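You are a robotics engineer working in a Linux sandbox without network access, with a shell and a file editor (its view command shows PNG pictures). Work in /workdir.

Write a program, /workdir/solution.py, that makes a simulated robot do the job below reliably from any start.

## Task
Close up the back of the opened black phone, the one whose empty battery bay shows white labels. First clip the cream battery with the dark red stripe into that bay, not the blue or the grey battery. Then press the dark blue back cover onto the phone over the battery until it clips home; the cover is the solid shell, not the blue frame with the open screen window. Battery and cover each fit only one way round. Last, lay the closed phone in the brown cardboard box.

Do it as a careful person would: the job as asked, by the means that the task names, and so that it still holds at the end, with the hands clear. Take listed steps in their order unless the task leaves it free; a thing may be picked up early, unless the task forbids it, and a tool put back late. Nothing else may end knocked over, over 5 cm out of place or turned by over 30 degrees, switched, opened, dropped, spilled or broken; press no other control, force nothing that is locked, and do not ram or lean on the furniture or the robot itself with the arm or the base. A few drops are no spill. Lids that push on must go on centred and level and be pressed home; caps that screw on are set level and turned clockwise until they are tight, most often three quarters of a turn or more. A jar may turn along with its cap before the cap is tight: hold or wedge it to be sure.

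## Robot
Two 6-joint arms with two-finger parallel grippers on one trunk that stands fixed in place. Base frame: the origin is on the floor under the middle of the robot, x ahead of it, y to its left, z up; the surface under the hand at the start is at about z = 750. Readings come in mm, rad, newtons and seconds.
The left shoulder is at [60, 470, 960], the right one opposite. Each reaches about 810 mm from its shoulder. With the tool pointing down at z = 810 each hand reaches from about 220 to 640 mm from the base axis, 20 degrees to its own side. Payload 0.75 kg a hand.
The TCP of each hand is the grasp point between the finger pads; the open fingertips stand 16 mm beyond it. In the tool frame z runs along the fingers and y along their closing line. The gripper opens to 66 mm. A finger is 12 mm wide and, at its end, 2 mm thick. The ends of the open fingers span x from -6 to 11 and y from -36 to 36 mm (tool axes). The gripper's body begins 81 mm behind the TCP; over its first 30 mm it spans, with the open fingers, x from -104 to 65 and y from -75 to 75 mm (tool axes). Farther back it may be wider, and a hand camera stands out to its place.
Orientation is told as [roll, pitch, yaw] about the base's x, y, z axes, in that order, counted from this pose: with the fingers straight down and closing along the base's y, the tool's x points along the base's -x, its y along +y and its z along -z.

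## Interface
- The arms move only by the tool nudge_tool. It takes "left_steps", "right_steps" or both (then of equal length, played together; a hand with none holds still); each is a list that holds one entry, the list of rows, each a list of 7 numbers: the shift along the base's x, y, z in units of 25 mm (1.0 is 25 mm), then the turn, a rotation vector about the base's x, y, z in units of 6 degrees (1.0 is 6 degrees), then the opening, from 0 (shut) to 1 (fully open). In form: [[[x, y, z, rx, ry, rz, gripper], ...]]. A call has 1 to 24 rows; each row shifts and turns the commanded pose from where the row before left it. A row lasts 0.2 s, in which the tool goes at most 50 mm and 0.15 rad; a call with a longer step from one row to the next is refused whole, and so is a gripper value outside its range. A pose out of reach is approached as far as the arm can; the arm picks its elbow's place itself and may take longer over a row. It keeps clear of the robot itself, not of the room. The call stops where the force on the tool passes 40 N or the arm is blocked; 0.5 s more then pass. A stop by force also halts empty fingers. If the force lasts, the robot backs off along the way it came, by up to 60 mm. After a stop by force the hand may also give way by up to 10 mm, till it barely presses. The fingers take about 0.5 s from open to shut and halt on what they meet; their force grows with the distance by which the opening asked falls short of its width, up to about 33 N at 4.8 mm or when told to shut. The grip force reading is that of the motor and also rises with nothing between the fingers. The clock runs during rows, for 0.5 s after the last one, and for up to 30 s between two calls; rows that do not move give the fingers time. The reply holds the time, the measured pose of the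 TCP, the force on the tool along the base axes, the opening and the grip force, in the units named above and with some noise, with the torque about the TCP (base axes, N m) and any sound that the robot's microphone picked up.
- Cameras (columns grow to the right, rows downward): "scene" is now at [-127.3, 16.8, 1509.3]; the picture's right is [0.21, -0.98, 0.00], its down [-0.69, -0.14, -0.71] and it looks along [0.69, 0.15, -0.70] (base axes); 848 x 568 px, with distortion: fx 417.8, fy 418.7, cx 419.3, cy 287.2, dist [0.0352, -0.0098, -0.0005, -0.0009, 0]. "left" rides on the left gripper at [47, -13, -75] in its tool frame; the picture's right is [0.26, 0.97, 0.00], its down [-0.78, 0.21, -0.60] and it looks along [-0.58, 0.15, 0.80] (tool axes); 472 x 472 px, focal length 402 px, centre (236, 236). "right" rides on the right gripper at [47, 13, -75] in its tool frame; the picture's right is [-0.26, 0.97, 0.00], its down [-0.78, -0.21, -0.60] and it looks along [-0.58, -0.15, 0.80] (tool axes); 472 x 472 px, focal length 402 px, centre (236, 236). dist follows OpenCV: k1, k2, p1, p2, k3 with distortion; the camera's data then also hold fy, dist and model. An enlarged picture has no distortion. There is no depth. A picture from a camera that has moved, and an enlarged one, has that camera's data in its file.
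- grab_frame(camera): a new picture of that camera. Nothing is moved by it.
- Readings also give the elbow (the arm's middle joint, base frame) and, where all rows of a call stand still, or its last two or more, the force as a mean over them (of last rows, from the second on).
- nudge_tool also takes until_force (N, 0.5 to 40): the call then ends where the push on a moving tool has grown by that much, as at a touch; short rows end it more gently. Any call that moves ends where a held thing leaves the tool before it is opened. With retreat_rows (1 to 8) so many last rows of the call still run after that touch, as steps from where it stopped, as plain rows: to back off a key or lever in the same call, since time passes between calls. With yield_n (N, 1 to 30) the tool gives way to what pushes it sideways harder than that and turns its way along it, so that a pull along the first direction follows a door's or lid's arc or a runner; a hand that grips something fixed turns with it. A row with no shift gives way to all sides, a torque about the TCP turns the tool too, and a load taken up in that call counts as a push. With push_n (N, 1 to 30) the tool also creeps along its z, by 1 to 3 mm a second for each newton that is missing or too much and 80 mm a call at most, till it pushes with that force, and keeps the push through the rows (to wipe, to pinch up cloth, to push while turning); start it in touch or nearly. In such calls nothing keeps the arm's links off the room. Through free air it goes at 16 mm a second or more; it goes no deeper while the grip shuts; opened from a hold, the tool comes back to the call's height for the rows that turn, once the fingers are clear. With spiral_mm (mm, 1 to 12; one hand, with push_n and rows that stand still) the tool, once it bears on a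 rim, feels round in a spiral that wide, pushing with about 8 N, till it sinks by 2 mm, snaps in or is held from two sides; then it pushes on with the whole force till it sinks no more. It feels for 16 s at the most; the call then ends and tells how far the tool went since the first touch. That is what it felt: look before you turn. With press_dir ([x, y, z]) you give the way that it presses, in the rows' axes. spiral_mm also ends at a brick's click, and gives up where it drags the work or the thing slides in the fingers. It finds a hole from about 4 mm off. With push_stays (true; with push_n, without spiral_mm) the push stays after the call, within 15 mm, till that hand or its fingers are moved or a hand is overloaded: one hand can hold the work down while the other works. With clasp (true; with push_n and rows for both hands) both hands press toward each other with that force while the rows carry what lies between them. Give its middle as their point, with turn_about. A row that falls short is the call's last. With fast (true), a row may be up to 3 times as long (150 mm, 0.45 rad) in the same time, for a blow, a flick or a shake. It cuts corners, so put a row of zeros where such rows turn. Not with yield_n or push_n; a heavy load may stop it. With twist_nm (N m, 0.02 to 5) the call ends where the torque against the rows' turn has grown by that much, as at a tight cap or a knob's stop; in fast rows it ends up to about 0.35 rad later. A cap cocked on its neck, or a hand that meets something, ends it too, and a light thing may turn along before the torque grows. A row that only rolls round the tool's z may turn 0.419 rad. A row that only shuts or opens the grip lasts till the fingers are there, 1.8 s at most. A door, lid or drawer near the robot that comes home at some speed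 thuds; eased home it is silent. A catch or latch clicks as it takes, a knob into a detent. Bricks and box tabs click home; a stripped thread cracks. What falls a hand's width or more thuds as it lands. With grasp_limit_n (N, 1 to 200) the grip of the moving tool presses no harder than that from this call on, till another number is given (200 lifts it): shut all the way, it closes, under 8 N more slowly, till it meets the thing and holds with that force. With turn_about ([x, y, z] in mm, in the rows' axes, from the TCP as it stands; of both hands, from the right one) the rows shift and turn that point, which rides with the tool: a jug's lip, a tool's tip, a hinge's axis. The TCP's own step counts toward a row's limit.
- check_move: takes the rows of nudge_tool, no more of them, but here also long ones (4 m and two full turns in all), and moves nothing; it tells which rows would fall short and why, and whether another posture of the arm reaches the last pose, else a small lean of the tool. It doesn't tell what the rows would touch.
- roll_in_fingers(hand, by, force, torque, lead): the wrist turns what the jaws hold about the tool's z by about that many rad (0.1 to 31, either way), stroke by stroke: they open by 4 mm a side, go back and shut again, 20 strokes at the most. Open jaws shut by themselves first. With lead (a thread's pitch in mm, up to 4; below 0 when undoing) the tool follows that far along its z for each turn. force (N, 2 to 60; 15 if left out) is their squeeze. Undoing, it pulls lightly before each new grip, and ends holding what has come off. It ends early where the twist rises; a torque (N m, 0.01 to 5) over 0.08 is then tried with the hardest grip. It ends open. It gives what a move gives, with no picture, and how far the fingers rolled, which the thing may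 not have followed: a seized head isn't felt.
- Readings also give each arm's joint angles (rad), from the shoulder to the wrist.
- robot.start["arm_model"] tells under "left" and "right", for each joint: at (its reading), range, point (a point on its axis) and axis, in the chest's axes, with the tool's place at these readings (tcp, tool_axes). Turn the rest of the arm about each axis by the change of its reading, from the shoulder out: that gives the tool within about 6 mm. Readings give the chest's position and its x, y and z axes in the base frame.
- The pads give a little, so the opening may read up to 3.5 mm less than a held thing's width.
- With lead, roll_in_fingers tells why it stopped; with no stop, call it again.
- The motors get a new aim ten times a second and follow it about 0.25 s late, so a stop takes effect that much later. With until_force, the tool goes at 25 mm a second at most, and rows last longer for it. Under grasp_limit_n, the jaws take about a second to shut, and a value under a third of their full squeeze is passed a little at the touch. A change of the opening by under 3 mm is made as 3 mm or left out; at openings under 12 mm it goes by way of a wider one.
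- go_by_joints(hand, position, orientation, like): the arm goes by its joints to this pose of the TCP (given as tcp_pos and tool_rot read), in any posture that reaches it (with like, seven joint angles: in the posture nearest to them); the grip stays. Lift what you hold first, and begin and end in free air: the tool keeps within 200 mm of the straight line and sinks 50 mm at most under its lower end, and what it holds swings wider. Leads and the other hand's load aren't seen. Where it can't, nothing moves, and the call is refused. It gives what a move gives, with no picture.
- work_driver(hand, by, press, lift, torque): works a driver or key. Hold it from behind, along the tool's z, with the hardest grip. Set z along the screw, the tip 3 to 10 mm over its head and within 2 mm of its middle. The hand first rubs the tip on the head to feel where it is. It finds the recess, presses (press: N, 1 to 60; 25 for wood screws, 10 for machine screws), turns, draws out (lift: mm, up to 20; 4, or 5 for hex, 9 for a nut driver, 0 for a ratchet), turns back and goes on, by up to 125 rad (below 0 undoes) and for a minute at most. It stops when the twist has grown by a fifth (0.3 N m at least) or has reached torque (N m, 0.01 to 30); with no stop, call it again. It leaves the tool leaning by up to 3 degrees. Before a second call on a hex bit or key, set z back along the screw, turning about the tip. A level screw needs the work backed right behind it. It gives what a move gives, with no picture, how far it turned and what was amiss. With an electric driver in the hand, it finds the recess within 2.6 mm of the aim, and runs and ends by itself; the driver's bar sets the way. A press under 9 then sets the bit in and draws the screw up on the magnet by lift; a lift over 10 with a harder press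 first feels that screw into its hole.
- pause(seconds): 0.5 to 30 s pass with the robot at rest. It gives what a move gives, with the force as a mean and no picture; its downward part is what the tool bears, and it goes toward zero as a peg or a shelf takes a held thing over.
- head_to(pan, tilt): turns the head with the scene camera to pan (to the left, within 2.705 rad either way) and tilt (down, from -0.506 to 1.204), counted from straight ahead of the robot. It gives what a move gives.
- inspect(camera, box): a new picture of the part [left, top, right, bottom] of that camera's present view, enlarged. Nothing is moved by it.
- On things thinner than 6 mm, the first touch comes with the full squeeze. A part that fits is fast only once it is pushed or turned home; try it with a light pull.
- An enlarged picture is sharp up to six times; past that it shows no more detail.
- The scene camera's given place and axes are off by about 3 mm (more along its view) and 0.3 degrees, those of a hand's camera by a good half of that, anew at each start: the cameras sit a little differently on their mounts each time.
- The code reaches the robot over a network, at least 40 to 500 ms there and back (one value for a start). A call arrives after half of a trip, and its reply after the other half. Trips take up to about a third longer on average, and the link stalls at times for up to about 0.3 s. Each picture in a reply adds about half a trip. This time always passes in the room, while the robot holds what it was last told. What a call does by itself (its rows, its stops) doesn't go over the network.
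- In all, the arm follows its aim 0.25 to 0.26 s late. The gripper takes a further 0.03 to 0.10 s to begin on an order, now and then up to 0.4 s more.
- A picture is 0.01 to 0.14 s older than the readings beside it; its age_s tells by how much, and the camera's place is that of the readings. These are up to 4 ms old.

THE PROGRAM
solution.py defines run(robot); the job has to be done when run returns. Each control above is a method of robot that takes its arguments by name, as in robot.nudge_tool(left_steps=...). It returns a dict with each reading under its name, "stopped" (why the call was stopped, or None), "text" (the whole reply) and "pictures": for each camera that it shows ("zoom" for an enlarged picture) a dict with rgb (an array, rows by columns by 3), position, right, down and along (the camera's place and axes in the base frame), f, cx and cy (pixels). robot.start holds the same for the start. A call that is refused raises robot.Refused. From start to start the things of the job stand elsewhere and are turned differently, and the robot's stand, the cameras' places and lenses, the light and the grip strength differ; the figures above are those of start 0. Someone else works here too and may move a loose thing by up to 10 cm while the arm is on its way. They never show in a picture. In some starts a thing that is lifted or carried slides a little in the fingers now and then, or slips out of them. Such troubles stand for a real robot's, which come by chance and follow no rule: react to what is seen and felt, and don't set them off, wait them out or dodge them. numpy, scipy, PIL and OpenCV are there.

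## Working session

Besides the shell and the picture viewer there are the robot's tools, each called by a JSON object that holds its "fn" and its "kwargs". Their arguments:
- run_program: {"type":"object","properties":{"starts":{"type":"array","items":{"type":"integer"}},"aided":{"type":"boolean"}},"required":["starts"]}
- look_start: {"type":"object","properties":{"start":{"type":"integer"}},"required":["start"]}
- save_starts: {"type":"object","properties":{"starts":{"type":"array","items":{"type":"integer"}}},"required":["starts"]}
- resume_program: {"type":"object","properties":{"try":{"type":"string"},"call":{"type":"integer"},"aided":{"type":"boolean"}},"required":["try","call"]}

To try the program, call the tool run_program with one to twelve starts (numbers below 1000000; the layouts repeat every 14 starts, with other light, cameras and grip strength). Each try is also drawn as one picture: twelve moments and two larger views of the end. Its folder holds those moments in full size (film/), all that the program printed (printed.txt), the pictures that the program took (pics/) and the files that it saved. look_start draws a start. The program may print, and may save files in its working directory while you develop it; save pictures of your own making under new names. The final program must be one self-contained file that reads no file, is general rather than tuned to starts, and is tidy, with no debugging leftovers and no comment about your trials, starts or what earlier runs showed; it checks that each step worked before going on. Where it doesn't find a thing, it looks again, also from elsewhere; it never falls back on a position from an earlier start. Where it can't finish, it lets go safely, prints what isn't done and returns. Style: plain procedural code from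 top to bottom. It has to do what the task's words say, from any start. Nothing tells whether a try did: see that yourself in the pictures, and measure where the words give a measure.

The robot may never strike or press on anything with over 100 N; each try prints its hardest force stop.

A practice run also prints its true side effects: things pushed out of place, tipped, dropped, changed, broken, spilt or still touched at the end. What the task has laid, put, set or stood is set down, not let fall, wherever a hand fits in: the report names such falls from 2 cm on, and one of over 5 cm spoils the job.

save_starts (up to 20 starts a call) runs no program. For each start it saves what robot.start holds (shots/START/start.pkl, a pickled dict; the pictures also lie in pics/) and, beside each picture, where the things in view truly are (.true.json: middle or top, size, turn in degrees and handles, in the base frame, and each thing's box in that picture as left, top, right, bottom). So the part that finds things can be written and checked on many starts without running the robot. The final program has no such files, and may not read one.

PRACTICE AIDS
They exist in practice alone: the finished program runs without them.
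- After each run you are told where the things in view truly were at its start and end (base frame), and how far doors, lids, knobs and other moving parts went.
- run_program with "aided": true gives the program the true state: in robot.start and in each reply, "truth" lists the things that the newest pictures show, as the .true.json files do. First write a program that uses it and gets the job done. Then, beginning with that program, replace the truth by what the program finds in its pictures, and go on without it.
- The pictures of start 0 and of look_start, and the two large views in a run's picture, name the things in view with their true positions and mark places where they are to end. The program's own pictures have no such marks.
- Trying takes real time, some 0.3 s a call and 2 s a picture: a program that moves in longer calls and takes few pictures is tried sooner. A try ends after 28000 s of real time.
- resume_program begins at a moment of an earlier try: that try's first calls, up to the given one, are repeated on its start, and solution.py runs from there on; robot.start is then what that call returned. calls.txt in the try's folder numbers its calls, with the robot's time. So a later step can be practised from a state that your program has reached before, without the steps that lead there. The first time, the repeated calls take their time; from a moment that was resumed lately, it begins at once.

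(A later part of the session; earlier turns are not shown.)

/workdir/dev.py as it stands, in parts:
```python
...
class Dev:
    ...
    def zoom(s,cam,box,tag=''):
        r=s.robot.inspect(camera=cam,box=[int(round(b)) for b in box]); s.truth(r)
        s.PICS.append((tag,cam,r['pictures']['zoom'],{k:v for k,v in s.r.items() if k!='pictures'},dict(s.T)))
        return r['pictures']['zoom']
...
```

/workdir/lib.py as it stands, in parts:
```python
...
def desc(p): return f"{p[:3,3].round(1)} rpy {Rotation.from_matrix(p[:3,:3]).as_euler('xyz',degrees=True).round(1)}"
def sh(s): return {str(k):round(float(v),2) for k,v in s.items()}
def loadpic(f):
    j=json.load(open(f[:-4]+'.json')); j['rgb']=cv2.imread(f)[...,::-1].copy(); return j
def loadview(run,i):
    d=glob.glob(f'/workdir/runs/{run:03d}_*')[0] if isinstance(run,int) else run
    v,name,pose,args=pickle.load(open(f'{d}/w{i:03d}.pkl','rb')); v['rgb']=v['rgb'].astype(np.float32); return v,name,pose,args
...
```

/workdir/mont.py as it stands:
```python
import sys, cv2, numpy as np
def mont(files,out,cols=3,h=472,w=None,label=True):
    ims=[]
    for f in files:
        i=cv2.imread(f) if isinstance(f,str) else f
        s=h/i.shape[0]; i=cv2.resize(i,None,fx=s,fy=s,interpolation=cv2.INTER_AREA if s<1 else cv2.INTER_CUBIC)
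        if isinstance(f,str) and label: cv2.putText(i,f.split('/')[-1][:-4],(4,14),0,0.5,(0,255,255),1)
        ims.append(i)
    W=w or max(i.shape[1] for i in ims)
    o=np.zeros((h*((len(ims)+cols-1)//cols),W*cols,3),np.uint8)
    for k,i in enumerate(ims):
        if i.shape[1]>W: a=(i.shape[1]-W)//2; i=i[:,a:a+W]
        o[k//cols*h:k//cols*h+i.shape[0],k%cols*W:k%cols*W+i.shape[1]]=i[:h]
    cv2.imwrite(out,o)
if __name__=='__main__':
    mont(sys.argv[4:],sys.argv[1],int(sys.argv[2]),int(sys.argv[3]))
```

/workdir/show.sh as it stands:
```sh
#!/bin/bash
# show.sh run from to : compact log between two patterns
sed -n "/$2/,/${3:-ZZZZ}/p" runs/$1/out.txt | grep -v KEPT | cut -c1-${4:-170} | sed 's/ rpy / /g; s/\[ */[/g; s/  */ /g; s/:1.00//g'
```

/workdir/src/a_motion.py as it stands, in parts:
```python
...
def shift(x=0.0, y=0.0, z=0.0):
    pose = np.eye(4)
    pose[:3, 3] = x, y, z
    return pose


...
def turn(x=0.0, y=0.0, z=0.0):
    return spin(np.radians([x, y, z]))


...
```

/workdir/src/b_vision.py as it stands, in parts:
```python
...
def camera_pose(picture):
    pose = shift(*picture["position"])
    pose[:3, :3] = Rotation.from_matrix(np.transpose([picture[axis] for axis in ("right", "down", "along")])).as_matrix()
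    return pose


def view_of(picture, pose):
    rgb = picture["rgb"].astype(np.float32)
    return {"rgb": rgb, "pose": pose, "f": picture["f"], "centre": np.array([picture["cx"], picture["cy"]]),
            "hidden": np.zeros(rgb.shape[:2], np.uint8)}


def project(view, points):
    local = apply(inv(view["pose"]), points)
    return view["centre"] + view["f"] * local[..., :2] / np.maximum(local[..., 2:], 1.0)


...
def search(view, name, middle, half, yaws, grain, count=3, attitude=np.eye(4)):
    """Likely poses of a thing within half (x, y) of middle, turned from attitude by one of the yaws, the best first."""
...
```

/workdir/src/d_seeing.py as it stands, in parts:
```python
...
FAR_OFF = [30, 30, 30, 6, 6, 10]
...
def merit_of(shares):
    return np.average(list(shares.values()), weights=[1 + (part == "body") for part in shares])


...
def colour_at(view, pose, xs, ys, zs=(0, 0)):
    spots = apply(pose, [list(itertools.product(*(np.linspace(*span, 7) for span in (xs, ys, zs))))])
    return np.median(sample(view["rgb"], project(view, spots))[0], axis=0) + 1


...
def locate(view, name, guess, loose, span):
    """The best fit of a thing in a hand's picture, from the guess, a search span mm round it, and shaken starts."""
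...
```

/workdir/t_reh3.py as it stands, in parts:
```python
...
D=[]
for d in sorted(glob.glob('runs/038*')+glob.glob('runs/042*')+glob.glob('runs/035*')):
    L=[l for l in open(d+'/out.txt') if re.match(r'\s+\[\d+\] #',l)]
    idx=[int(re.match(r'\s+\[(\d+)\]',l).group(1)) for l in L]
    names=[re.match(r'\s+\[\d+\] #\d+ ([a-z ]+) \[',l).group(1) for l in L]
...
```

{"fn": "run_program", "kwargs": {"starts": [7,13], "aided": true}}

```text
start 7: the program ran to its end; ended at 479 s after 253 calls; force stops 0; side effects: air knob was changed; picture: runs/043_start7/film.png
truly, at the start (base frame, mm): opened keypad phone middle [319.0, 0.0, 756.0], turned -130.0 degrees; box for repaired phones top [554.0, 12.0, 752.0], turned -3.0 degrees; phone back cover middle [350.0, 150.0, 781.0], turned 90.0 degrees; solder wire spool middle [366.0, 150.0, 763.0], turned 90.0 degrees; hot air station plug middle [460.0, 350.0, 783.0], turned 90.0 degrees; cream phone battery middle [350.0, -100.0, 788.0], turned 90.0 degrees; hot air station flex middle [463.0, 118.0, 757.0]; grey phone battery middle [495.0, 200.0, 753.0], turned 172.0 degrees; small transformer middle [354.0, -101.0, 767.0], turned 90.0 degrees; blue phone battery middle [555.0, 175.0, 753.0], turned -160.0 degrees; hot air heat knob middle [419.0, -252.0, 808.0], turned to -0.0 degrees (shut -120.0, open 120.0); charging hub plug middle [460.0, 447.0, 783.0], turned 90.0 degrees; hot air switch middle [424.0, -295.0, 807.0], turned to 12.0 degrees (shut 12.0, open -12.0); box for repaired phones middle [554.0, 12.0, 780.0], turned -3.0 degrees; cream socket adaptor middle [689.0, 233.0, 841.0], turned 80.0 degrees; hot air station middle [495.0, -266.0, 817.0], turned -90.0 degrees
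truly, at the end (base frame, mm): opened keypad phone middle [281.0, -36.0, 756.0], turned 6.0 degrees; box for repaired phones top [554.0, 12.0, 752.0], turned -3.0 degrees; green flux lid middle [280.0, 480.0, 771.0], turned 90.0 degrees; hot air switch middle [429.0, -299.0, 807.0], turned to 12.0 degrees (shut 12.0, open -12.0); flux jar middle [280.0, 480.0, 762.0], turned 90.0 degrees; hot air heat knob middle [423.0, -256.0, 808.0], turned to -27.3 degrees (shut -120.0, open 120.0); hot air station plug middle [460.0, 350.0, 783.0], turned 90.0 degrees; phone back cover middle [350.0, 150.0, 781.0], turned 90.0 degrees; solder wire spool middle [366.0, 150.0, 763.0], turned 90.0 degrees; charging hub plug middle [460.0, 447.0, 783.0], turned 90.0 degrees; hot air station middle [499.0, -269.0, 817.0], turned -89.0 degrees; small transformer middle [354.0, -100.0, 767.0], turned 90.0 degrees; cream phone battery middle [249.0, -81.0, 759.0], turned 3.0 degrees; parts tray middle [280.0, 600.0, 759.0], turned 90.0 degrees; black phone charger middle [460.0, 544.0, 792.0], turned 90.0 degrees; grey phone battery middle [495.0, 200.0, 753.0], turned 172.0 degrees
truly, parts that move: hot air heat knob turns from -120 (shut) to 120 (open) degrees: -0 at the start, -27.3 to -0 on the way, -27.3 at the end; hot air switch turns from 12 (shut) to -12 (open) degrees: 12 at the start, 12 to 12 on the way, 12 at the end

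start 13: the program ran to its end; ended at 556 s after 327 calls; force stops 0; side effects: cover tipped; picture: runs/043_start13/film.png
truly, at the start (base frame, mm): opened keypad phone middle [330.0, 14.0, 756.0], turned 89.0 degrees; box for repaired phones top [505.0, 11.0, 757.0], turned -87.0 degrees; phone back cover middle [350.0, 200.0, 781.0], turned 90.0 degrees; solder wire spool middle [366.0, 200.0, 763.0], turned 90.0 degrees; cream phone battery middle [350.0, -50.0, 788.0], turned 90.0 degrees; hot air station flex middle [465.0, 167.0, 760.0]; small transformer middle [354.0, -51.0, 767.0], turned 90.0 degrees; grey phone battery middle [495.0, 250.0, 753.0], turned 172.0 degrees; hot air station plug middle [460.0, 400.0, 783.0], turned 90.0 degrees; hot air heat knob middle [419.0, -202.0, 808.0], turned to -0.0 degrees (shut -120.0, open 120.0); blue phone battery middle [555.0, 225.0, 753.0], turned -160.0 degrees; hot air switch middle [424.0, -245.0, 807.0], turned to 12.0 degrees (shut 12.0, open -12.0); hot air station middle [495.0, -216.0, 817.0], turned -90.0 degrees; box for repaired phones middle [506.0, 11.0, 785.0], turned -87.0 degrees; cream socket adaptor middle [689.0, 283.0, 841.0], turned 80.0 degrees; charging hub plug middle [460.0, 497.0, 783.0], turned 90.0 degrees
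truly, at the end (base frame, mm): opened keypad phone middle [306.0, 35.0, 756.0], turned 6.0 degrees; box for repaired phones top [499.0, 19.0, 759.0], turned -82.0 degrees; hot air switch middle [430.0, -242.0, 807.0], turned to 12.0 degrees (shut 12.0, open -12.0); solder wire spool middle [366.0, 200.0, 763.0], turned 90.0 degrees; hot air heat knob middle [425.0, -199.0, 808.0], turned to 0.0 degrees (shut -120.0, open 120.0); green flux lid middle [280.0, 530.0, 771.0], turned 90.0 degrees; hot air station plug middle [460.0, 400.0, 783.0], turned 90.0 degrees; flux jar middle [280.0, 530.0, 762.0], turned 90.0 degrees; phone back cover middle [238.0, 109.0, 754.0], turned -174.0 degrees; hot air station middle [501.0, -213.0, 817.0], turned -90.0 degrees; charging hub plug middle [460.0, 497.0, 783.0], turned 90.0 degrees; grey phone battery middle [495.0, 250.0, 753.0], turned 172.0 degrees; hot air station flex middle [462.0, 169.0, 760.0]; small transformer middle [354.0, -50.0, 767.0], turned 90.0 degrees; parts tray middle [280.0, 650.0, 759.0], turned 90.0 degrees; blue phone battery middle [555.0, 225.0, 753.0], turned -160.0 degrees
truly, parts that move: hot air heat knob turns from -120 (shut) to 120 (open) degrees: -0 at the start, -0 to -0 on the way, 0 at the end; hot air switch turns from 12 (shut) to -12 (open) degrees: 12 at the start, 12 to 12 on the way, 12 at the end
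```

```bash
cd /workdir && python3 sum.py 043 30; grep -hE "swing|push clear|FLIPPED|face|lay out" runs/043*/out.txt | cut -c1-200
```

```text
== 043_start13 327 556.1 s nu reach: 4 troubles: 6 NOT DONE
 FLIPPED TRUTH phone[330, 14, 756] y-1 t1 cover[350, 200, 781] y0 t0 battery[272, -162, 753] y-241 t180
! #107 the battery gave the fingers no straight hold
 TRUTH phone[278, -4, 756] y-91 t1 cover[350, 200, 781] y0 t0 battery[270, -162, 753] y-60 t0
 SEAT battery [0.4 -0.2 0.5] [-2.2 -0.8 0.1] true [0 -1 2] y0 t1
! #201 left STOP SLIP
 TRUTH phone[283, 1, 756] y-92 t1 cover[283, 122, 754] y-80 t0 battery[282, -21, 758] y-92 t1
! #256 left STOP SLIP
 TRUTH phone[278, 0, 756] y-90 t1 cover[257, 59, 760] y-86 t10 battery[278, -21, 758] y-90 t1
! #264 the cover gave the fingers no straight hold
 TRUTH phone[274, 70, 756] y-93 t1 cover[253, 131, 760] y-87 t10 battery[273, 49, 758] y-93 t1
! #302 the cover is not where the left hand expects it
 TRUTH phone[279, 3, 760] y-89 t12 cover[228, 67, 754] y-256 t180 battery[280, -19, 762] y-89 t12
! #323 the cover gave the fingers no straight hold
 TRUTH phone[306, 35, 756] y-84 t1 cover[238, 109, 754] y-264 t180 battery[309, 13, 758] y-84 t1
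Not done: press the back cover home
== 043_start7 253 478.4 s nu reach: 0 troubles: 5 NOT DONE
 FLIPPED TRUTH phone[319, 0, 756] y-220 t1 cover[350, 150, 781] y0 t0 battery[269, -176, 753] y-241 t180
! #114 the battery gave the fingers no straight hold
 TRUTH phone[273, -38, 756] y-90 t1 cover[350, 150, 781] y0 t0 battery[266, -176, 753] y-58 t0
 SEAT battery [1.6 -4.6 6.8] [-1.1 -1.2 -5.5] true [1 -4 8] y-5 t1
! #199 the battery did not clip in
 TRUTH phone[281, -36, 756] y-85 t1 cover[350, 150, 781] y0 t0 battery[262, -182, 753] y-60 t0
! #229 right STOP SLIP
 TRUTH phone[281, -36, 756] y-84 t1 cover[350, 150, 781] y0 t0 battery[249, -81, 759] y-87 t21
! #237 no hand reaches the tumbled battery
! #247 the tumbled battery has been moved
Not done: clip the battery into the phone
   lay out battery right [ 275. -165.  755.] [ 3.2  0.  13.6]
   swing right [ 35.    0.  -13.8] rpy [  0.   42.1 180. ] [ 262.1 -142.6  777. ] rpy [ -0. -78. -60.] 6
   FLIPPED TRUTH phone[330, 14, 756] yaw -1 tilt 1 cover[350, 200, 781] yaw 0 tilt 0 battery[272, -162, 753] yaw -241 tilt 180
   lay out phone right [280.    0.  760.5] [-42.    0.   10.4]
   face [ 274.2 -158.9  753.9] rpy [-178.7   -1.1  -61.5]
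   swing right [ 34.8   0.  -14. ] rpy [  0.   41.1 180. ] [ 262.1 -142.6  777. ] rpy [  0. -78. -60.] 6
   lay out loaded phone right [280.    0.  760.5] [-3.2  0.  10.4]
   push clear cover left 5 [-1.3 80.   0. ] [253.9 -12.9 780.9]
   lay out loaded phone right [280.    0.  760.5] [24.2  0.  10.4]
   push clear cover left 4 [-0.6 45.   0. ] [252.3  61.1 782.8]
   push clear cover right 48 [-18.7  77.8   0. ] [250.6  -2.1 778.3]
   lay out battery right [ 265. -180.  755.] [ 3.2  0.  13.6]
   swing right [ 35.    0.  -13.7] rpy [  0.   42.3 180. ] [ 252.1 -157.6  777. ] rpy [ -0. -78. -60.] 6
   FLIPPED TRUTH phone[319, 0, 756] yaw -220 tilt 1 cover[350, 150, 781] yaw 0 tilt 0 battery[269, -176, 753] yaw -241 tilt 180
   lay out phone right [275.  -30.  760.5] [-3.2  0.  10.4]
   face [ 267.7 -179.2  747.3] rpy [178.8  -1.9 -61.1]
   swing right [ 35.    0.  -13.8] rpy [  0.   41.9 180. ] [ 252.1 -157.6  777. ] rpy [  0. -78. -60.] 6
   lay out battery right [ 265. -180.  755.] [-3.2  0.  13.6]
   push clear tumbled battery right 239 [44.8 -4.1  0. ] [434.9 -63.7 785.3]
```

View /workdir/runs/043_start7/film.png

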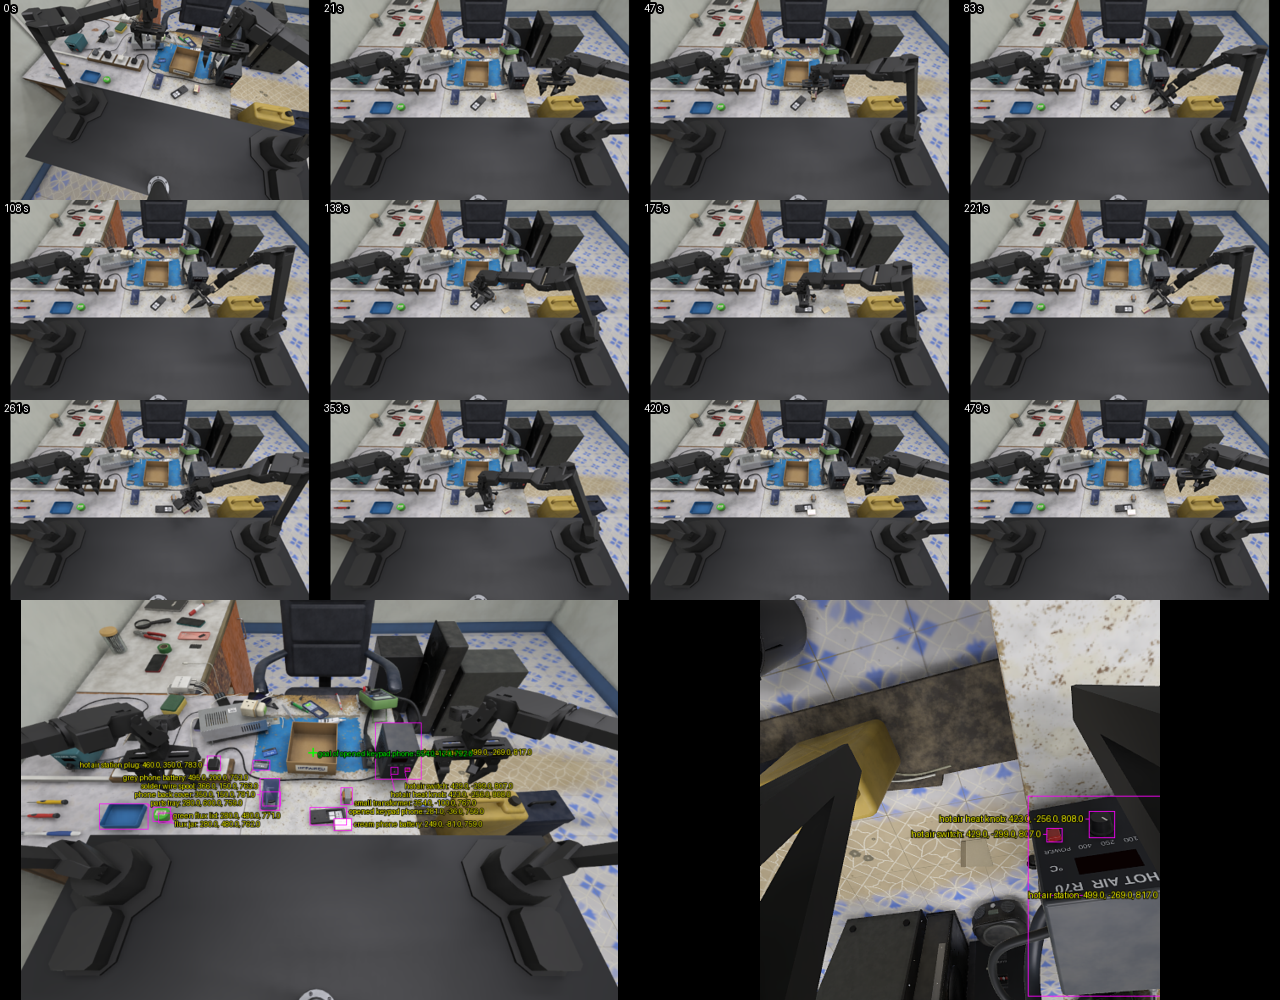

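```bash
cd /workdir && ./show.sh 043_start7 "#11[5-9] " "ZZZ" 150 | grep -v press | head -75
```

```text
(no output)
```

```bash
cd /workdir && ./show.sh 043_start13 "STEP press" "ZZZ" 150 | grep -v "^ press" | sed -n '14,200p' | head -90
```

```text
 miss [0.2 -0. -0.7]
 [70] #200 cover [350.1 200.6 800.5] [-0.1 -0.5 0.2] body:0.86 windows 
 # 201 298.6 stopped in row 15 (left hand): the held thing left the tool; the commanded pose is now the measured one ['stopped in row 15 (left hand)
Trouble while trying to press the back cover home: the left arm was stopped: stopped in row 15 (left hand): the held thing left the tool; the commande
 TRUTH phone[283, 1, 756] yaw -92 tilt 1 cover[283, 122, 754] yaw -80 tilt 0 battery[282, -21, 758] yaw -92 tilt 1
 [71] #205 cover [281. 128.6 758.1] [0.3 0.5 -79.7] body windows:0.85 
 [72] #206 cover [280.2 128.3 759.8] [0.1 0.5 -79.7] body windows TRUE [283, 122] top 757 yaw -80 tilt 0
 [73] #207 loaded phone [282. 7.9 759.7] [-0.9 0.3 -91.7] battery body cap stripe 
 [74] #208 loaded phone [281.3 7.9 761.3] [-0.8 0. -91.8] battery:0.61 body:0.98 cap stripe TRUE [283, 1] top 761 yaw -92 tilt 1
 lay out loaded phone right [280. 0. 760.5] [-3.2 0. 10.4]
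 [75] #211 loaded phone [286. -0.6 759.6] [0.3 -0.2 -91.6] battery body:0.93 cap stripe 
 [76] #213 loaded phone [285.3 -0.6 759.7] [-0.1 -0.1 -91.8] battery:0.98 body:0.92 cap stripe 
 [77] #215 loaded phone [285. -0.7 759.8] [-0. -0.2 -91.8] battery:0.86 body:0.89 cap stripe 
 [78] #217 loaded phone [284.8 -0.8 759.8] [0. -0.2 -91.8] battery:0.63 body:0.87 cap stripe 
 miss [1. -1.3 -0.6]
 [79] #220 loaded phone [287. 1.7 774.9] [0.3 -0.1 -91.9] battery:0.71 body cap stripe 
 [80] #228 loaded phone [281.1 -1.1 759.6] [0.1 -0.1 -90.2] battery:0.94 body:0.91 cap stripe 
 [81] #233 loaded phone [278.5 3.1 762.2] [-0.2 0.1 -90.1] battery body:0.92 cap stripe:0.91 
 [82] #235 loaded phone [279.2 3.2 762.3] [0.1 0. -90.1] battery:0.94 body:0.91 cap stripe:0.91 
 [83] #237 loaded phone [278.5 3. 762.3] [0.2 0. -90.2] battery:0.78 body:0.87 cap:0.59 stripe:0.98 
 [84] #239 loaded phone [278.6 2.5 762.1] [0.2 -0.1 -90.5] battery:0.88 body:0.68 cap:0.71 stripe 
 [85] #243 cover [282. 123.4 760.1] [2.4 0.3 -79.8] body:0.97 windows 
 [86] #245 cover [281.9 123.2 759.4] [2.2 0.5 -79.7] body:0.88 windows 
 [87] #247 cover [281.6 123.4 759. ] [2.1 0.4 -79.7] body:0.89 windows 
 [88] #249 cover [281.6 123.3 759.1] [2.3 0.4 -79.7] body:0.85 windows 
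 miss [0.2 -1.1 0.4]
 [89] #252 cover [280.1 123.3 774.6] [1.2 0.5 -79.9] body:0.95 windows 
 [90] #254 cover [259. 106.1 802.9] [7.3 -3. -89.6] body windows 
 [91] #255 loaded phone [278.9 3.4 762.2] [0. -0.1 -90. ] battery body stripe:0.84 
 moved [-0.3 -0.3 -0.1] [-0.1 -0.2 0.1]
 # 256 385.7 stopped in row 10 (left hand): the held thing left the tool; the commanded pose is now the measured one ['stopped in row 10 (left hand)
Trouble while trying to press the back cover home: the left arm was stopped: stopped in row 10 (left hand): the held thing left the tool; the commande
 TRUTH phone[278, 0, 756] yaw -90 tilt 1 cover[257, 59, 760] yaw -86 tilt 10 battery[278, -21, 758] yaw -90 tilt 1
 [92] #260 cover [253.5 65.5 766.8] [10.3 -3.3 -86.8] body:0.94 windows 
 [93] #261 cover [250.8 65.7 770.2] [14.7 -6.3 -89. ] body:0.95 windows:0.70 TRUE [257, 59] top 771 yaw -86 tilt 10
 push clear cover left 5 [-1.3 80. 0. ] [253.9 -12.9 780.9]
 [94] #264 cover [255.5 60.6 767.8] [9.7 -2.1 -86.8] body:0.97 windows 
Trouble while trying to press the back cover home: the cover gave the fingers no straight hold
 TRUTH phone[274, 70, 756] yaw -93 tilt 1 cover[253, 131, 760] yaw -87 tilt 10 battery[273, 49, 758] yaw -93 tilt 1
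 [95] #274 cover [249.7 136.6 767.8] [9.8 -3.7 -87.4] body:0.96 windows 
 [96] #275 cover [246.6 136.3 772.2] [13.2 -5.9 -89.3] body:0.91 windows:0.64 TRUE [253, 131] top 771 yaw -87 tilt 10
 [97] #276 loaded phone [273.1 77.3 760.4] [-0.9 0.2 -92.7] battery:0.99 body:0.72 cap:0.65 stripe 
 [98] #277 loaded phone [272.6 77.3 761.6] [-0.8 -0. -92.8] battery:0.59 body:0.71 cap:0.47 stripe:0.93 TRUE [274, 70] top 761 yaw -93 tilt 1
 lay out loaded phone right [280. 0. 760.5] [24.2 0. 10.4]
 [99] #280 loaded phone [277.2 68.9 759.3] [0.5 -0. -92.6] battery:0.99 body:0.73 cap:0.82 stripe:0.93 
 [100] #282 loaded phone [276.8 68.7 759.3] [0.2 -0.1 -92.8] battery:0.97 body:0.69 cap:0.88 stripe:0.95 
 [101] #284 loaded phone [276.6 68.9 759.4] [0.1 -0.1 -92.8] battery:0.87 body:0.64 cap:0.76 stripe:0.97 
 [102] #286 loaded phone [276.4 68.9 759.3] [0.2 -0.2 -92.8] battery:0.71 body:0.63 cap:0.76 stripe:0.97 
 miss [-1.2 -0. -0.1]
 [103] #289 loaded phone [276.8 70.2 776. ] [0.1 0.1 -92.8] battery:0.74 body:0.69 cap:0.82 stripe:0.98 
 [104] #299 loaded phone [282.9 1.6 763.8] [-11.2 -0.1 -89.6] battery:0.97 body cap stripe 
 push clear cover left 4 [-0.6 45. 0. ] [252.3 61.1 782.8]
 [105] #302 cover [256.9 149.9 770.1] [12.5 -8. -79.3] body:0.15 windows:0.09 
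Trouble while trying to press the back cover home: the cover is not where the left hand expects it
 TRUTH phone[279, 3, 760] yaw -89 tilt 12 cover[228, 67, 754] yaw -256 tilt 180 battery[280, -19, 762] yaw -89 tilt 12
 [106] #314 cover [229.7 69.6 753.9] [178. 0.5 -76.5] body:0.79 windows 
 push clear cover right 48 [-18.7 77.8 0. ] [250.6 -2.1 778.3]
 # 316 535.0 None ['right hand out of reach, approached as far as the arm can: row 12 (row 12: the arm would meet the other arm; short by 16.0 mm an
 [107] #317 cover [233.9 65.9 742.9] [176.4 -1. -76.9] body:0.96 
 # 321 546.4 None ['right hand out of reach, approached as far as the arm can: row 17 (row 17: the arm would meet the other arm; short by 3.0 mm and
 # 322 547.2 None ['right hand out of reach, approached as far as the arm can: row 1 (row 1: the arm would meet the other arm; short by 3.0 mm and 0
 # 323 548.1 None ['right hand out of reach, approached as far as the arm can: row 1 (row 1: the arm would meet the other arm; short by 23.0 mm and 
Trouble while trying to press the back cover home: the cover gave the fingers no straight hold
 TRUTH phone[306, 35, 756] yaw -84 tilt 1 cover[238, 109, 754] yaw -264 tilt 180 battery[309, 13, 758] yaw -84 tilt 1
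Not done: press the back cover home
```

```bash
cd /workdir && ./show.sh 043_start7 "no straight" "ZZZ" 130 | grep -v "^ press" | head -75; grep -c . runs/043_start13/trace.txt; grep -E "^(229|23[0-2]|31[4-6]) " runs/043_start13/trace.txt
```

```text
Trouble while trying to clip the battery into the phone: the battery gave the fingers no straight hold
 TRUTH phone[273, -38, 756] yaw -90 tilt 1 cover[350, 150, 781] yaw 0 tilt 0 battery[266, -176, 753] yaw -58 tilt 0
 [38] #129 battery [268.9 -176.2 756.2] [-0.5 -1. -58.6] body:0.97 cap stripe 
 [39] #130 battery [265.8 -174.7 761.9] [-0.4 -0.1 -58.3] body:0.97 cap stripe TRUE [266, -176] top 755 yaw -58
 [40] #131 phone [278.3 -39.3 756.6] [-0.4 0.2 -90.1] bay body label plates 
 [41] #132 phone [277.8 -39.2 757.6] [0. 0.4 -90. ] bay body label plates TRUE [273, -38] top 761 ya
 [42] #135 phone [271.5 -36.7 755.7] [-2.1 -0.3 -90.1] bay body label plates 
 [43] #137 phone [273.6 -36.6 755.7] [0.1 0. -90. ] bay body label plates 
 [44] #139 phone [273.5 -36.7 755.8] [0.1 0. -90. ] bay:0.93 body label plates 
 [45] #141 phone [273.2 -36.9 755.8] [0.1 0. -90. ] bay:0.96 body label plates 
 [46] #145 battery [267.5 -174.9 754.5] [0.4 -1.8 -58. ] body cap stripe 
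 [47] #147 battery [266.8 -175.1 754.1] [0.5 -1.7 -57.9] body cap stripe 
 [48] #149 battery [266.5 -175.4 754. ] [0.4 -1.6 -57.9] body cap stripe:0.97 
 [49] #151 battery [266.3 -175.3 753.7] [0.5 -1.6 -57.9] body cap stripe:0.95 
 miss [-1.5 1. 0.7]
 [50] #154 battery [266.7 -174.8 770.5] [0.8 -1.2 -57.9] body cap stripe 
 [51] #156 battery [264.5 -73.9 789.5] [-10. -12.2 -90. ] body cap stripe 
 [52] #157 phone [273.2 -36.6 755.9] [0.1 0.1 -90. ] bay body 
 moved [-0. -0.4 0.1] [-0. 0. 0.]
 [53] #159 battery [270.6 -66.5 782.5] [-9.8 -11.1 -90. ] body cap stripe 
 [54] #160 plain phone [273.3 -36.6 755.9] [0.1 0. -90. ] body 
 moved [-0.2 -0.2 0.1] [-0. 0. 0.]
 [55] #162 battery [270.8 -62.3 776.4] [-9.8 -10.6 -90. ] body cap stripe 
 [56] #163 plain phone [273.1 -36.8 755.8] [0.1 0. -90. ] body 
 moved [-0. -0.1 -0. ] [0. -0. 0.]
 off plan [0.5 -0.4 -1.2] [-0.3 -0.1 -0. ][-7.1 -14.1 6.3]
 off plan [-0.7 -1.4 -1.2] [-0.3 -0.1 -0.1][-9.8 -15.9 4. ]
 off plan [1.3 0.3 -1.5] [-0.2 -0.2 0. ][-8.4 -18.2 4.1]
 [57] #169 battery [279.5 -58.3 762.3] [-1. -1.2 -90.2] body cap stripe 
 [58] #169 plain phone [281.8 -34.4 755.7] [0.1 -0. -84.7] body 
 SEAT battery [1.6 -4.6 6.8] [-1.1 -1.2 -5.5] true [1. -4. 8.] yaw -5 tilt 1
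 lay out battery right [265. -180. 755.] [-3.2 0. 13.6]
 [59] #173 battery [279.9 -58.2 764.4] [-0.5 -1.6 -90.2] body:0.99 cap stripe 
 [60] #175 battery [279.2 -58.5 763.7] [-0.3 -1.4 -90.1] body cap stripe 
 [61] #177 battery [279. -58.5 763.6] [-0.2 -1.3 -90.2] body cap stripe 
 [62] #179 battery [279. -58.6 763.3] [-0. -1.3 -90.2] body cap stripe 
 miss [-1. 0.1 -1.1]
 [63] #182 battery [279.1 -58.6 763.6] [-0.2 -1.3 -90.2] body cap stripe 
 [64] #184 battery [279. -58.4 763.5] [-0.1 -1.4 -90.2] body cap stripe 
 [65] #186 battery [279.1 -58.7 763.2] [-0. -1.3 -90.2] body cap stripe 
 miss [-2.6 -0.7 -0.4]
 [66] #189 battery [280.1 -57.2 782.5] [0.2 -1.1 -90.5] body cap stripe 
 [67] #199 battery [262.9 -180.7 754.1] [0.2 -2.1 -59.9] body cap stripe:0.91 
Trouble while trying to clip the battery into the phone: the battery did not clip in
 TRUTH phone[281, -36, 756] yaw -85 tilt 1 cover[350, 150, 781] yaw 0 tilt 0 battery[262, -182, 753] yaw -60 tilt 0
 [68] #203 battery [264.9 -181.8 756.8] [-0.7 -0.9 -60.5] body:0.97 cap stripe 
 [69] #204 battery [262.1 -180.5 762.2] [-0.7 -0. -60.3] body:0.97 cap stripe TRUE [262, -182] top 755 yaw -60
 [70] #205 phone [286.3 -37.1 757.5] [-0.5 0.4 -84.4] bay body label plates 
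 [71] #206 phone [286.6 -37. 757. ] [0.3 0.4 -84.4] bay body label plates TRUE [281, -36] top 761 ya
 [72] #209 phone [282. -34.1 755.9] [-0. -0.1 -84.5] bay body label plates 
 [73] #211 phone [282. -34.2 755.7] [0.1 0. -84.4] bay body label plates 
 [74] #213 phone [281.7 -34.5 756.1] [0.1 0.1 -84.4] bay body label plates 
 [75] #215 phone [281.6 -34.4 755.8] [0.1 0. -84.4] bay:0.94 body label plates 
 [76] #219 battery [263.9 -180.5 754.5] [0.5 -1.6 -59.9] body cap stripe 
 [77] #221 battery [262.8 -180.9 754.1] [0.5 -1.5 -59.8] body cap stripe 
 [78] #223 battery [262.7 -181. 754.1] [0.4 -1.4 -59.8] body cap stripe:0.97 
 [79] #225 battery [262.6 -181. 753.9] [0.5 -1.4 -59.8] body:0.99 cap stripe:0.95 
 miss [0.1 2. -0.9]
 [80] #228 battery [261.2 -180.6 769.4] [0.5 -1.2 -59.5] body:0.95 cap stripe 
 # 229 380.7 stopped in row 12 (right hand): the held thing left the tool; the commanded pose is now the measured one ['stopped 
Trouble while trying to clip the battery into the phone: the right arm was stopped: stopped in row 12 (right hand): the held thing
 TRUTH phone[281, -36, 756] yaw -84 tilt 1 cover[350, 150, 781] yaw 0 tilt 0 battery[249, -81, 759] yaw -87 tilt 21
 [81] #234 tumbled battery [657.7 -79.1 765.7] [-133. 86. -47.9] body:0.93 cap:0.27 
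 [82] #235 tumbled battery [659.1 -78.7 762.2] [-145.4 86.6 -58.6] body:0.59 cap:0.60 TRUE [249, -81] top 768 yaw -87 tilt
 [83] #236 phone [286.5 -37. 757.3] [-0.6 0.3 -84.2] bay body:0.91 label plates 
 [84] #237 phone [286.5 -37. 757.8] [-0.3 0.4 -84.2] bay body:0.85 label plates TRUE [281, -36] top 761 ya
Trouble while trying to clip the battery into the phone: no hand reaches the tumbled battery
 TRUTH phone[281, -36, 756] yaw -84 tilt 1 cover[350, 150, 781] yaw 0 tilt 0 battery[249, -81, 759] yaw -87 tilt 21
 [85] #239 tumbled battery [489.5 -73.6 766.2] [89.6 3.4 -5. ] body:0.80 cap:0.93 
 [86] #240 tumbled battery [481.5 -73. 765.3] [89.9 1.9 -5.3] body:0.14 cap:0.73 TRUE [249, -81] top 768 yaw -87 tilt 21
 [87] #241 phone [286.5 -37. 757.4] [-0.6 0.4 -84.2] bay body:0.91 label plates 
 [88] #242 phone [286.4 -37. 757.8] [-0.3 0.4 -84.2] bay body:0.85 label plates TRUE [281, -36] top 761 ya
 push clear tumbled battery right 239 [44.8 -4.1 0. ] [434.9 -63.7 785.3]
 [89] #247 tumbled battery [459.3 -57.1 752.2] [100.7 -3. -3.6] body:0.94 
Trouble while trying to clip the battery into the phone: the tumbled battery has been moved
206
229 r n5 q[1.127, 0.7, 1.187, 1.26] p[281, 4, 858] F[-1, -5, -9] o57.4 
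230 r n14 q[0.653, -0.337, 2.215, 1.286] p[251, -327, 973] F[10, 10, 1] o57.4 
231 l n2 q[0.628, -0.337, 2.236, 1.274] p[248, 330, 967] F[6, -1, 1] o61.8 
232 l n18 q[1.093, 0.389, 1.878, 0.789] p[259, 104, 823] F[-4, 9, 4] o61.8 
315 r n2 q[0.66, -0.365, 2.243, 1.272] p[246, -331, 971] F[0, 0, -3] o65.5 
316 r n16 q[1.213, 0.534, 1.499, 1.133] p[224, -32, 854] F[-6, -18, 0] o65.5 
```

```bash
cd /workdir && python3 - <<'EOF'
import glob,re
for d in sorted(glob.glob('runs/0[2-4]*')):
    try: L=open(d+'/out.txt').read().split('\n')
    except: continue
    for i,l in enumerate(L):
        if l.startswith('Trouble') and ('left the tool' in l or 'slipped' in l) and 'TRUTH' in L[i+1]:
            prev=[x for x in L[:i] if re.match(r'\s+\[\d+\] #',x)][-1]
            m=re.match(r'\s+\[\d+\] #\d+ ([a-z ]+) (\[[^]]*\])',prev)
            step=l.split('to ')[1][:5]
            T=dict((k,v) for k,v in re.findall(r'(\w+)(\[[^]]*\] yaw -?\d+ tilt \w+)',L[i+1]))
            key={'clip ':'battery','press':'cover','lay t':'phone'}[step]
            print(d[5:8],d[14:],step,m.group(1),re.sub(r'\.\d? *',' ',m.group(2)),'->',T.get(key),'| ph',T.get('phone') if key!='phone' else '')
EOF
grep -h "off plan" runs/03[58]*/out.txt runs/04*/out.txt | python3 -c "
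import sys,re,numpy as np
A=np.array([[float(x) for x in re.search(r'\[([^]]*)\]',l).group(1).split()]+[float(re.findall(r'\[([^]]*)\]',l)[2].split()[1])] for l in sys.stdin])
for n,s in (('bat',A[:,3]<0),('cov',A[:,3]>0)): print(n,s.sum(),A[s,:3].mean(0).round(2),A[s,:3].std(0).round(2),np.percentile(A[s,2],[0,5,50,95,100]))"
```

```text
032 12 clip  battery [348 -93 807 ] -> [257, -53, 764] yaw -83 tilt 1 | ph [258, -12, 756] yaw -90 tilt 1
032 13 clip  phone [273 8 759 ] -> [366, 37, 753] yaw 7 tilt 0 | ph [273, 9, 756] yaw -91 tilt 1
032 3 press cover [348 147 803 ] -> [289, 100, 754] yaw -46 tilt 0 | ph [263, -16, 756] yaw -90 tilt 1
032 3 lay t closed phone [261 -10 776 ] -> [267, -11, 756] yaw -91 tilt 1 | ph 
032 5 press cover [265 -13 780 ] -> [245, 175, 754] yaw -63 tilt 0 | ph [276, -22, 756] yaw -91 tilt 1
032 5 press cover [231 166 784 ] -> [278, 123, 754] yaw -66 tilt 0 | ph [274, -45, 756] yaw -91 tilt 1
032 5 press cover [260 113 773 ] -> [249, 41, 760] yaw -82 tilt 7 | ph [274, -45, 756] yaw -91 tilt 1
032 5 press cover [246 37 782 ] -> [232, 166, 754] yaw -66 tilt 0 | ph [274, -45, 756] yaw -91 tilt 1
032 8 clip  phone [275 -21 759 ] -> [264, -51, 764] yaw -89 tilt 1 | ph [272, -19, 756] yaw -90 tilt 1
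032 8 press cover [352 103 798 ] -> [276, 55, 759] yaw -42 tilt 13 | ph [275, -16, 756] yaw -90 tilt 1
032 8 lay t closed phone [276 -21 761 ] -> [274, -18, 756] yaw -90 tilt 1 | ph 
032 8 lay t closed phone [273 -19 775 ] -> [324, -17, 756] yaw -75 tilt 1 | ph 
032 8 lay t closed phone [272 -22 775 ] -> [322, -18, 756] yaw -74 tilt 1 | ph 
032 8 lay t closed phone [271 -26 777 ] -> [336, -21, 756] yaw -87 tilt 1 | ph 
035 12 clip  battery [348 -94 790 ] -> [344, -63, 767] yaw -87 tilt 90 | ph [271, -14, 756] yaw -90 tilt 1
035 5 clip  battery [ 350 -149 807 ] -> [311, -117, 753] yaw -44 tilt 0 | ph [280, -33, 756] yaw -90 tilt 1
035 5 press plain phone [287 -35 761 ] -> [270, -3, 761] yaw -92 tilt 12 | ph [289, -32, 756] yaw -91 tilt 1
035 5 press cover [266 -6 782 ] -> [276, 144, 754] yaw -64 tilt 0 | ph [289, -33, 756] yaw -91 tilt 1
035 5 lay t closed phone [294 -36 763 ] -> [299, -37, 756] yaw -91 tilt 1 | ph 
035 8 clip  phone [275 -8 773 ] -> [350, -150, 788] yaw 0 tilt 0 | ph [266, -5, 756] yaw 16 tilt 1
038 22 lay t closed phone [287 -37 774 ] -> [354, -31, 756] yaw -66 tilt 1 | ph 
038 24 clip  phone [263 7 772 ] -> [350, -100, 788] yaw 0 tilt 0 | ph [265, -14, 756] yaw -45 tilt 1
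038 24 clip  phone [267 -11 773 ] -> [350, -100, 788] yaw 0 tilt 0 | ph [270, -6, 756] yaw -45 tilt 1
038 24 lay t closed phone [273 -21 762 ] -> [275, -19, 756] yaw -93 tilt 1 | ph 
038 25 clip  phone [360 -23 758 ] -> [400, -150, 788] yaw 0 tilt 0 | ph [359, -11, 756] yaw -1 tilt 1
038 25 clip  battery [ 402 -152 805 ] -> [347, -119, 753] yaw -37 tilt 0 | ph [275, -31, 756] yaw -90 tilt 1
038 25 lay t closed phone [286 -35 760 ] -> [286, -30, 756] yaw -91 tilt 1 | ph 
038 26 clip  battery [349 -94 805 ] -> [336, -98, 788] yaw -17 tilt 0 | ph [272, -41, 756] yaw -90 tilt 1
038 26 clip  battery [333 -94 805 ] -> [279, -82, 763] yaw -69 tilt 1 | ph [271, -41, 756] yaw -90 tilt 1
038 26 lay t closed phone [275 -41 775 ] -> [390, -34, 759] yaw -51 tilt 4 | ph 
043 13 press cover [350 200 800 ] -> [283, 122, 754] yaw -80 tilt 0 | ph [283, 1, 756] yaw -92 tilt 1
043 13 press loaded phone [278 3 762 ] -> [257, 59, 760] yaw -86 tilt 10 | ph [278, 0, 756] yaw -90 tilt 1
043 7 clip  battery [ 261 -180 769 ] -> [249, -81, 759] yaw -87 tilt 21 | ph [281, -36, 756] yaw -84 tilt 1
bat 44 [-0.09  0.17 -0.32] [1.03 0.78 0.48] [-1.5  -1.2  -0.25  0.3   0.6 ]
cov 61 [-0.27  0.11 -0.35] [0.84 0.67 0.39] [-1.2 -0.9 -0.3  0.2  0.5]
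```

```bash
cd /workdir && python3 - <<'EOF'
import json,glob
for i in range(14):
    T={}
    for f in glob.glob(f'shots/{i}/pics/*.true.json'):
        j=json.load(open(f))
        for t in (j if isinstance(j,list) else j.get('things',j.get('truth'))): T[t['name']]=t
    g=lambda n:([int(v) for v in T[n]['centre'][:2]],int(T[n]['yaw'])) if n in T else None
    print(i,'ph',g('opened keypad phone'),'bat',g('cream phone battery'),'cov',g('phone back cover'),'box',g('box for repaired phones'))
for n in ('small transformer','solder wire spool','hot air station','hot air station flex','hot air handpiece'): print({k:v for k,v in T[n].items() if k in('name','centre','size','foot_top_z','yaw')})
EOF
```

```text
0 ph ([353, 26], 151) bat ([350, -100], 90) cov ([350, 150], 90) box ([549, 42], -176)
1 ph ([285, 116], 105) bat ([400, -50], 90) cov ([400, 200], 90) box ([615, 85], 90)
2 ph ([311, -18], 81) bat ([350, -100], 90) cov ([350, 150], 90) box ([557, -44], -10)Traceback (most recent call last):
  File "<stdin>", line 8, in <module>
  File "<stdin>", line 7, in <lambda>
KeyError: 'centre'
```

```bash
cd /workdir && python3 - <<'EOF'
import json,glob
for i in range(14):
    T={}
    for f in glob.glob(f'shots/{i}/pics/*.true.json'):
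        j=json.load(open(f))
        for t in (j if isinstance(j,list) else j.get('things',j.get('truth'))):
            if 'centre' in t: T[t['name']]=t
    g=lambda n:([int(v) for v in T[n]['centre'][:2]],int(T[n]['yaw'])) if n in T else None
    print(i,'ph',g('opened keypad phone'),'bat',g('cream phone battery'),'cov',g('phone back cover'),'box',g('box for repaired phones'))
for n in ('small transformer','solder wire spool','hot air station','hot air station flex','hot air handpiece'): print({k:v for k,v in T[n].items() if k in('name','centre','size','foot_top_z','yaw')})
EOF
```

```text
0 ph ([353, 26], 151) bat ([350, -100], 90) cov ([350, 150], 90) box ([549, 42], -176)
1 ph ([285, 116], 105) bat ([400, -50], 90) cov ([400, 200], 90) box ([615, 85], 90)
2 ph ([311, -18], 81) bat ([350, -100], 90) cov ([350, 150], 90) box ([557, -44], -10)
3 ph ([313, 17], 64) bat ([350, -100], 90) cov ([350, 150], 90) box None
4 ph ([313, 2], 72) bat ([350, -100], 90) cov ([350, 150], 90) box ([522, -28], 76)
5 ph ([358, -4], 58) bat ([350, -150], 90) cov ([350, 100], 90) box ([532, -66], 85)
6 ph ([278, 25], -129) bat ([350, -100], 90) cov ([350, 150], 90) box ([575, -22], -77)
7 ph ([319, 0], -130) bat ([350, -100], 90) cov ([350, 150], 90) box ([554, 12], -3)
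8 ph ([268, -12], 107) bat ([350, -150], 90) cov ([350, 100], 90) box ([574, -39], 174)
9 ph ([287, 9], -37) bat ([350, -100], 90) cov ([350, 150], 90) box ([557, -8], -63)
10 ph ([263, 4], 125) bat ([350, -100], 90) cov ([350, 150], 90) box ([550, 38], -180)
11 ph ([358, -21], 92) bat ([400, -150], 90) cov ([400, 100], 90) box ([594, -57], -21)
12 ph ([297, 64], 76) bat ([350, -100], 90) cov ([350, 150], 90) box ([535, 0], 96)
13 ph ([330, 14], 89) bat ([350, -50], 90) cov ([350, 200], 90) box ([506, 11], -87)
{'name': 'small transformer', 'centre': [354.0, -51.0, 767.0], 'size': [31.0, 53.0, 35.0], 'yaw': 90.0, 'foot_top_z': [750.0, 785.0]}
{'name': 'solder wire spool', 'centre': [366.0, 200.0, 763.0], 'size': [57.0, 88.0, 27.0], 'yaw': 90.0, 'foot_top_z': [750.0, 777.0]}
{'name': 'hot air station', 'centre': [495.0, -216.0, 817.0], 'size': [100.0, 136.0, 135.0], 'yaw': -90.0, 'foot_top_z': [750.0, 885.0]}
{'name': 'hot air station flex', 'centre': [465.0, 167.0, 760.0]}Traceback (most recent call last):
  File "<stdin>", line 10, in <module>
KeyError: 'hot air handpiece'
```

```bash
cd /workdir && ls runs/043_start7/pics | grep -v json | tail -12; sed -n 229,236p runs/043_start7/calls.txt
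```

```text
270_zoom.png
271_zoom.png
272_zoom.png
274_zoom.png
275_zoom.png
276_scene.png
277_zoom.png
278_zoom.png
279_zoom.png
280_zoom.png
286_right.png
287_scene.png
229 380.7 s nudge_tool
230 381.0 s grab_frame
231 382.8 s nudge_tool
232 387.1 s nudge_tool
233 387.4 s inspect
234 398.6 s inspect
235 410.7 s inspect
236 411.7 s inspect
```

```bash
cd /workdir && ls runs/043_start7/pics | grep zoom.png | tail -22 | tr '\n' ' '; cat > t_lean.py <<'EOF'
from lib import *
import lib
pic=loadpic('runs/043_start7/pics/277_zoom.png'); v=view_of(pic,camera_pose(pic)); print(v['rgb'].shape,v['f'])
c=project(v,np.array([249,-81,762.])).astype(int)
crop=cv2.resize(v['rgb'][c[1]-70:c[1]+70,c[0]-100:c[0]+100,::-1].astype(np.uint8),None,fx=4,fy=4,interpolation=cv2.INTER_CUBIC); cv2.imwrite('tmp/a.png',crop)
for r in (21,-21):
    g=shift(250,-82,762)@turn(z=-87)@turn(x=r)
    for m in ('battery','tumbled battery'):
        p,s=locate(v,m,g,FAR_OFF,10); print(m,desc(p),sh(s),colour_at(v,p,(-18,24),(-4,15)),colour_at(v,p,(-20,24),(-14,-8)),np.median(v['rgb']))
EOF
python3 t_lean.py
```

```text
017_zoom.png 090_zoom.png 091_zoom.png 092_zoom.png 094_zoom.png 157_zoom.png 158_zoom.png 160_zoom.png 161_zoom.png 238_zoom.png 239_zoom.png 240_zoom.png 241_zoom.png 270_zoom.png 271_zoom.png 272_zoom.png 274_zoom.png 275_zoom.png 277_zoom.png 278_zoom.png 279_zoom.png 280_zoom.png (572, 848, 3) 1146.8
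battery [245.3 -81.3 773.8] rpy [ 21.5   2.8 -85.8] {'body': 1.0, 'cap': 1.0, 'stripe': 0.41} [255.37 254.9  246.69] [252.02 226.05 232.42] 113.0
tumbled battery [246.2 -81.4 772.1] rpy [ 22.1   3.8 -85.2] {'body': 1.0, 'cap': 0.77} [255.53 254.94 247.3 ] [251.88 226.23 232.62] 113.0
battery [251.1 -82.7 759.9] rpy [ -9.1  -4.8 -89.7] {'body': 0.62, 'cap': 1.0, 'stripe': 0.48} [255.3  254.74 250.86] [251.54 227.2  233.  ] 113.0
tumbled battery [251.  -82.8 757.4] rpy [-20.4  -7.2 -90.9] {'body': 0.65, 'cap': 0.77} [255.8  255.25 253.63] [252.69 226.71 233.57] 113.0
```

View /workdir/tmp/a.png

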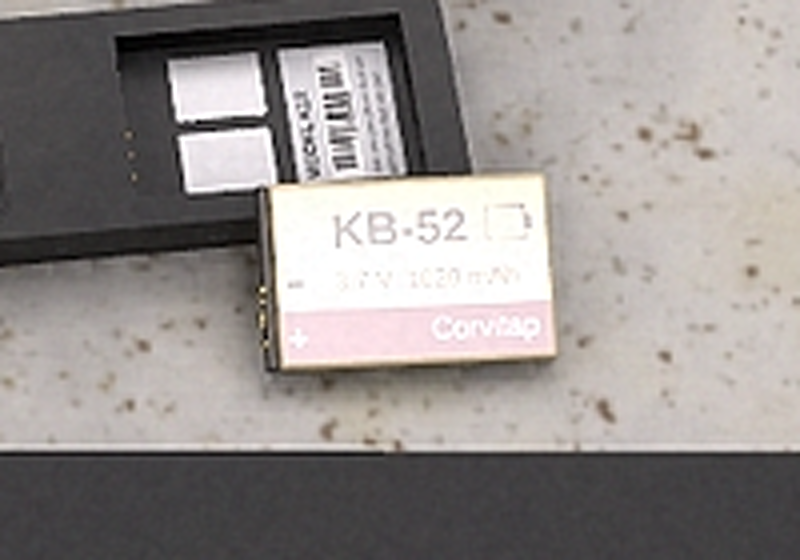

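```bash
cd /workdir && cat > t_col.py <<'EOF'
from lib import *
import re
ims=[]
for d in sorted(glob.glob('runs/038*'))+['runs/043_start7']:
    fs=sorted(glob.glob(d+'/pics/*zoom.png')); out=[]
    pic=loadpic(fs[0]); v=view_of(pic,camera_pose(pic))
    L=[l for l in open(d+'/out.txt') if re.match(r'\s+\[\d+\] #\d+ battery',l)]
    v0,n,p,a=loadview(d,int(re.match(r'\s+\[(\d+)\]',L[0]).group(1)))
    c,s=colour_at(v0,p,(-18,24),(-4,15)),colour_at(v0,p,(-20,24),(-14,-8)); out.append(('cream',c.round(),s.round()))
    pic=loadpic(fs[4]); v=view_of(pic,camera_pose(pic))
    for nm,off,yaw in (('grey',(145,300),82),('blue',(205,275),110)):
        g=shift(p[0,3]+off[0],p[1,3]+off[1],756)@turn(z=yaw)
        q,s_=locate(v,'battery',g,FAR_OFF,15)
        out.append((nm,round(merit_of(s_),2),colour_at(v,q,(-18,24),(-4,15)).round(),colour_at(v,q,(-20,24),(-14,-8)).round()))
    print(re.sub(r'array|np.float64|, dtype=float32|[(),.\']','',str(out)))
EOF
python3 t_col.py
```

```text
[cream [188 184 161] [124  96 107] grey 099 [ 92  99 107] [45 48 52] blue 086 [ 55  82 143] [50 55 65]]
[cream [205 187 143] [117  54  64] grey 099 [99 99 98] [27 29 29] blue 08 [ 37  73 133] [28 31 35]]
[cream [244 234 199] [162 119 128] grey 099 [126 132 136] [58 62 63] blue 081 [ 72 106 176] [64 71 80]]
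[cream [255 244 189] [152  73  87] grey 099 [128 134 131] [37 42 40] blue 085 [ 48  95 167] [38 44 47]]
[cream [256 255 212] [217 154 148] grey 099 [170 159 150] [92 86 79] blue 082 [105 130 191] [90 85 91]]
[cream [238 221 186] [153 107 119] grey 099 [118 122 126] [56 57 58] blue 081 [ 69  99 167] [59 65 70]]
[cream [222 210 178] [143 102 112] grey 098 [107 112 116] [44 46 49] blue 088 [ 53  86 156] [48 53 60]]
[cream [223 213 187] [144 105 122] grey 099 [110 115 126] [53 56 62] blue 079 [ 65  91 155] [57 63 79]]
[cream [250 227 189] [157 101 113] grey 099 [122 122 128] [55 56 58] blue 082 [ 62  94 166] [54 60 64]]
```

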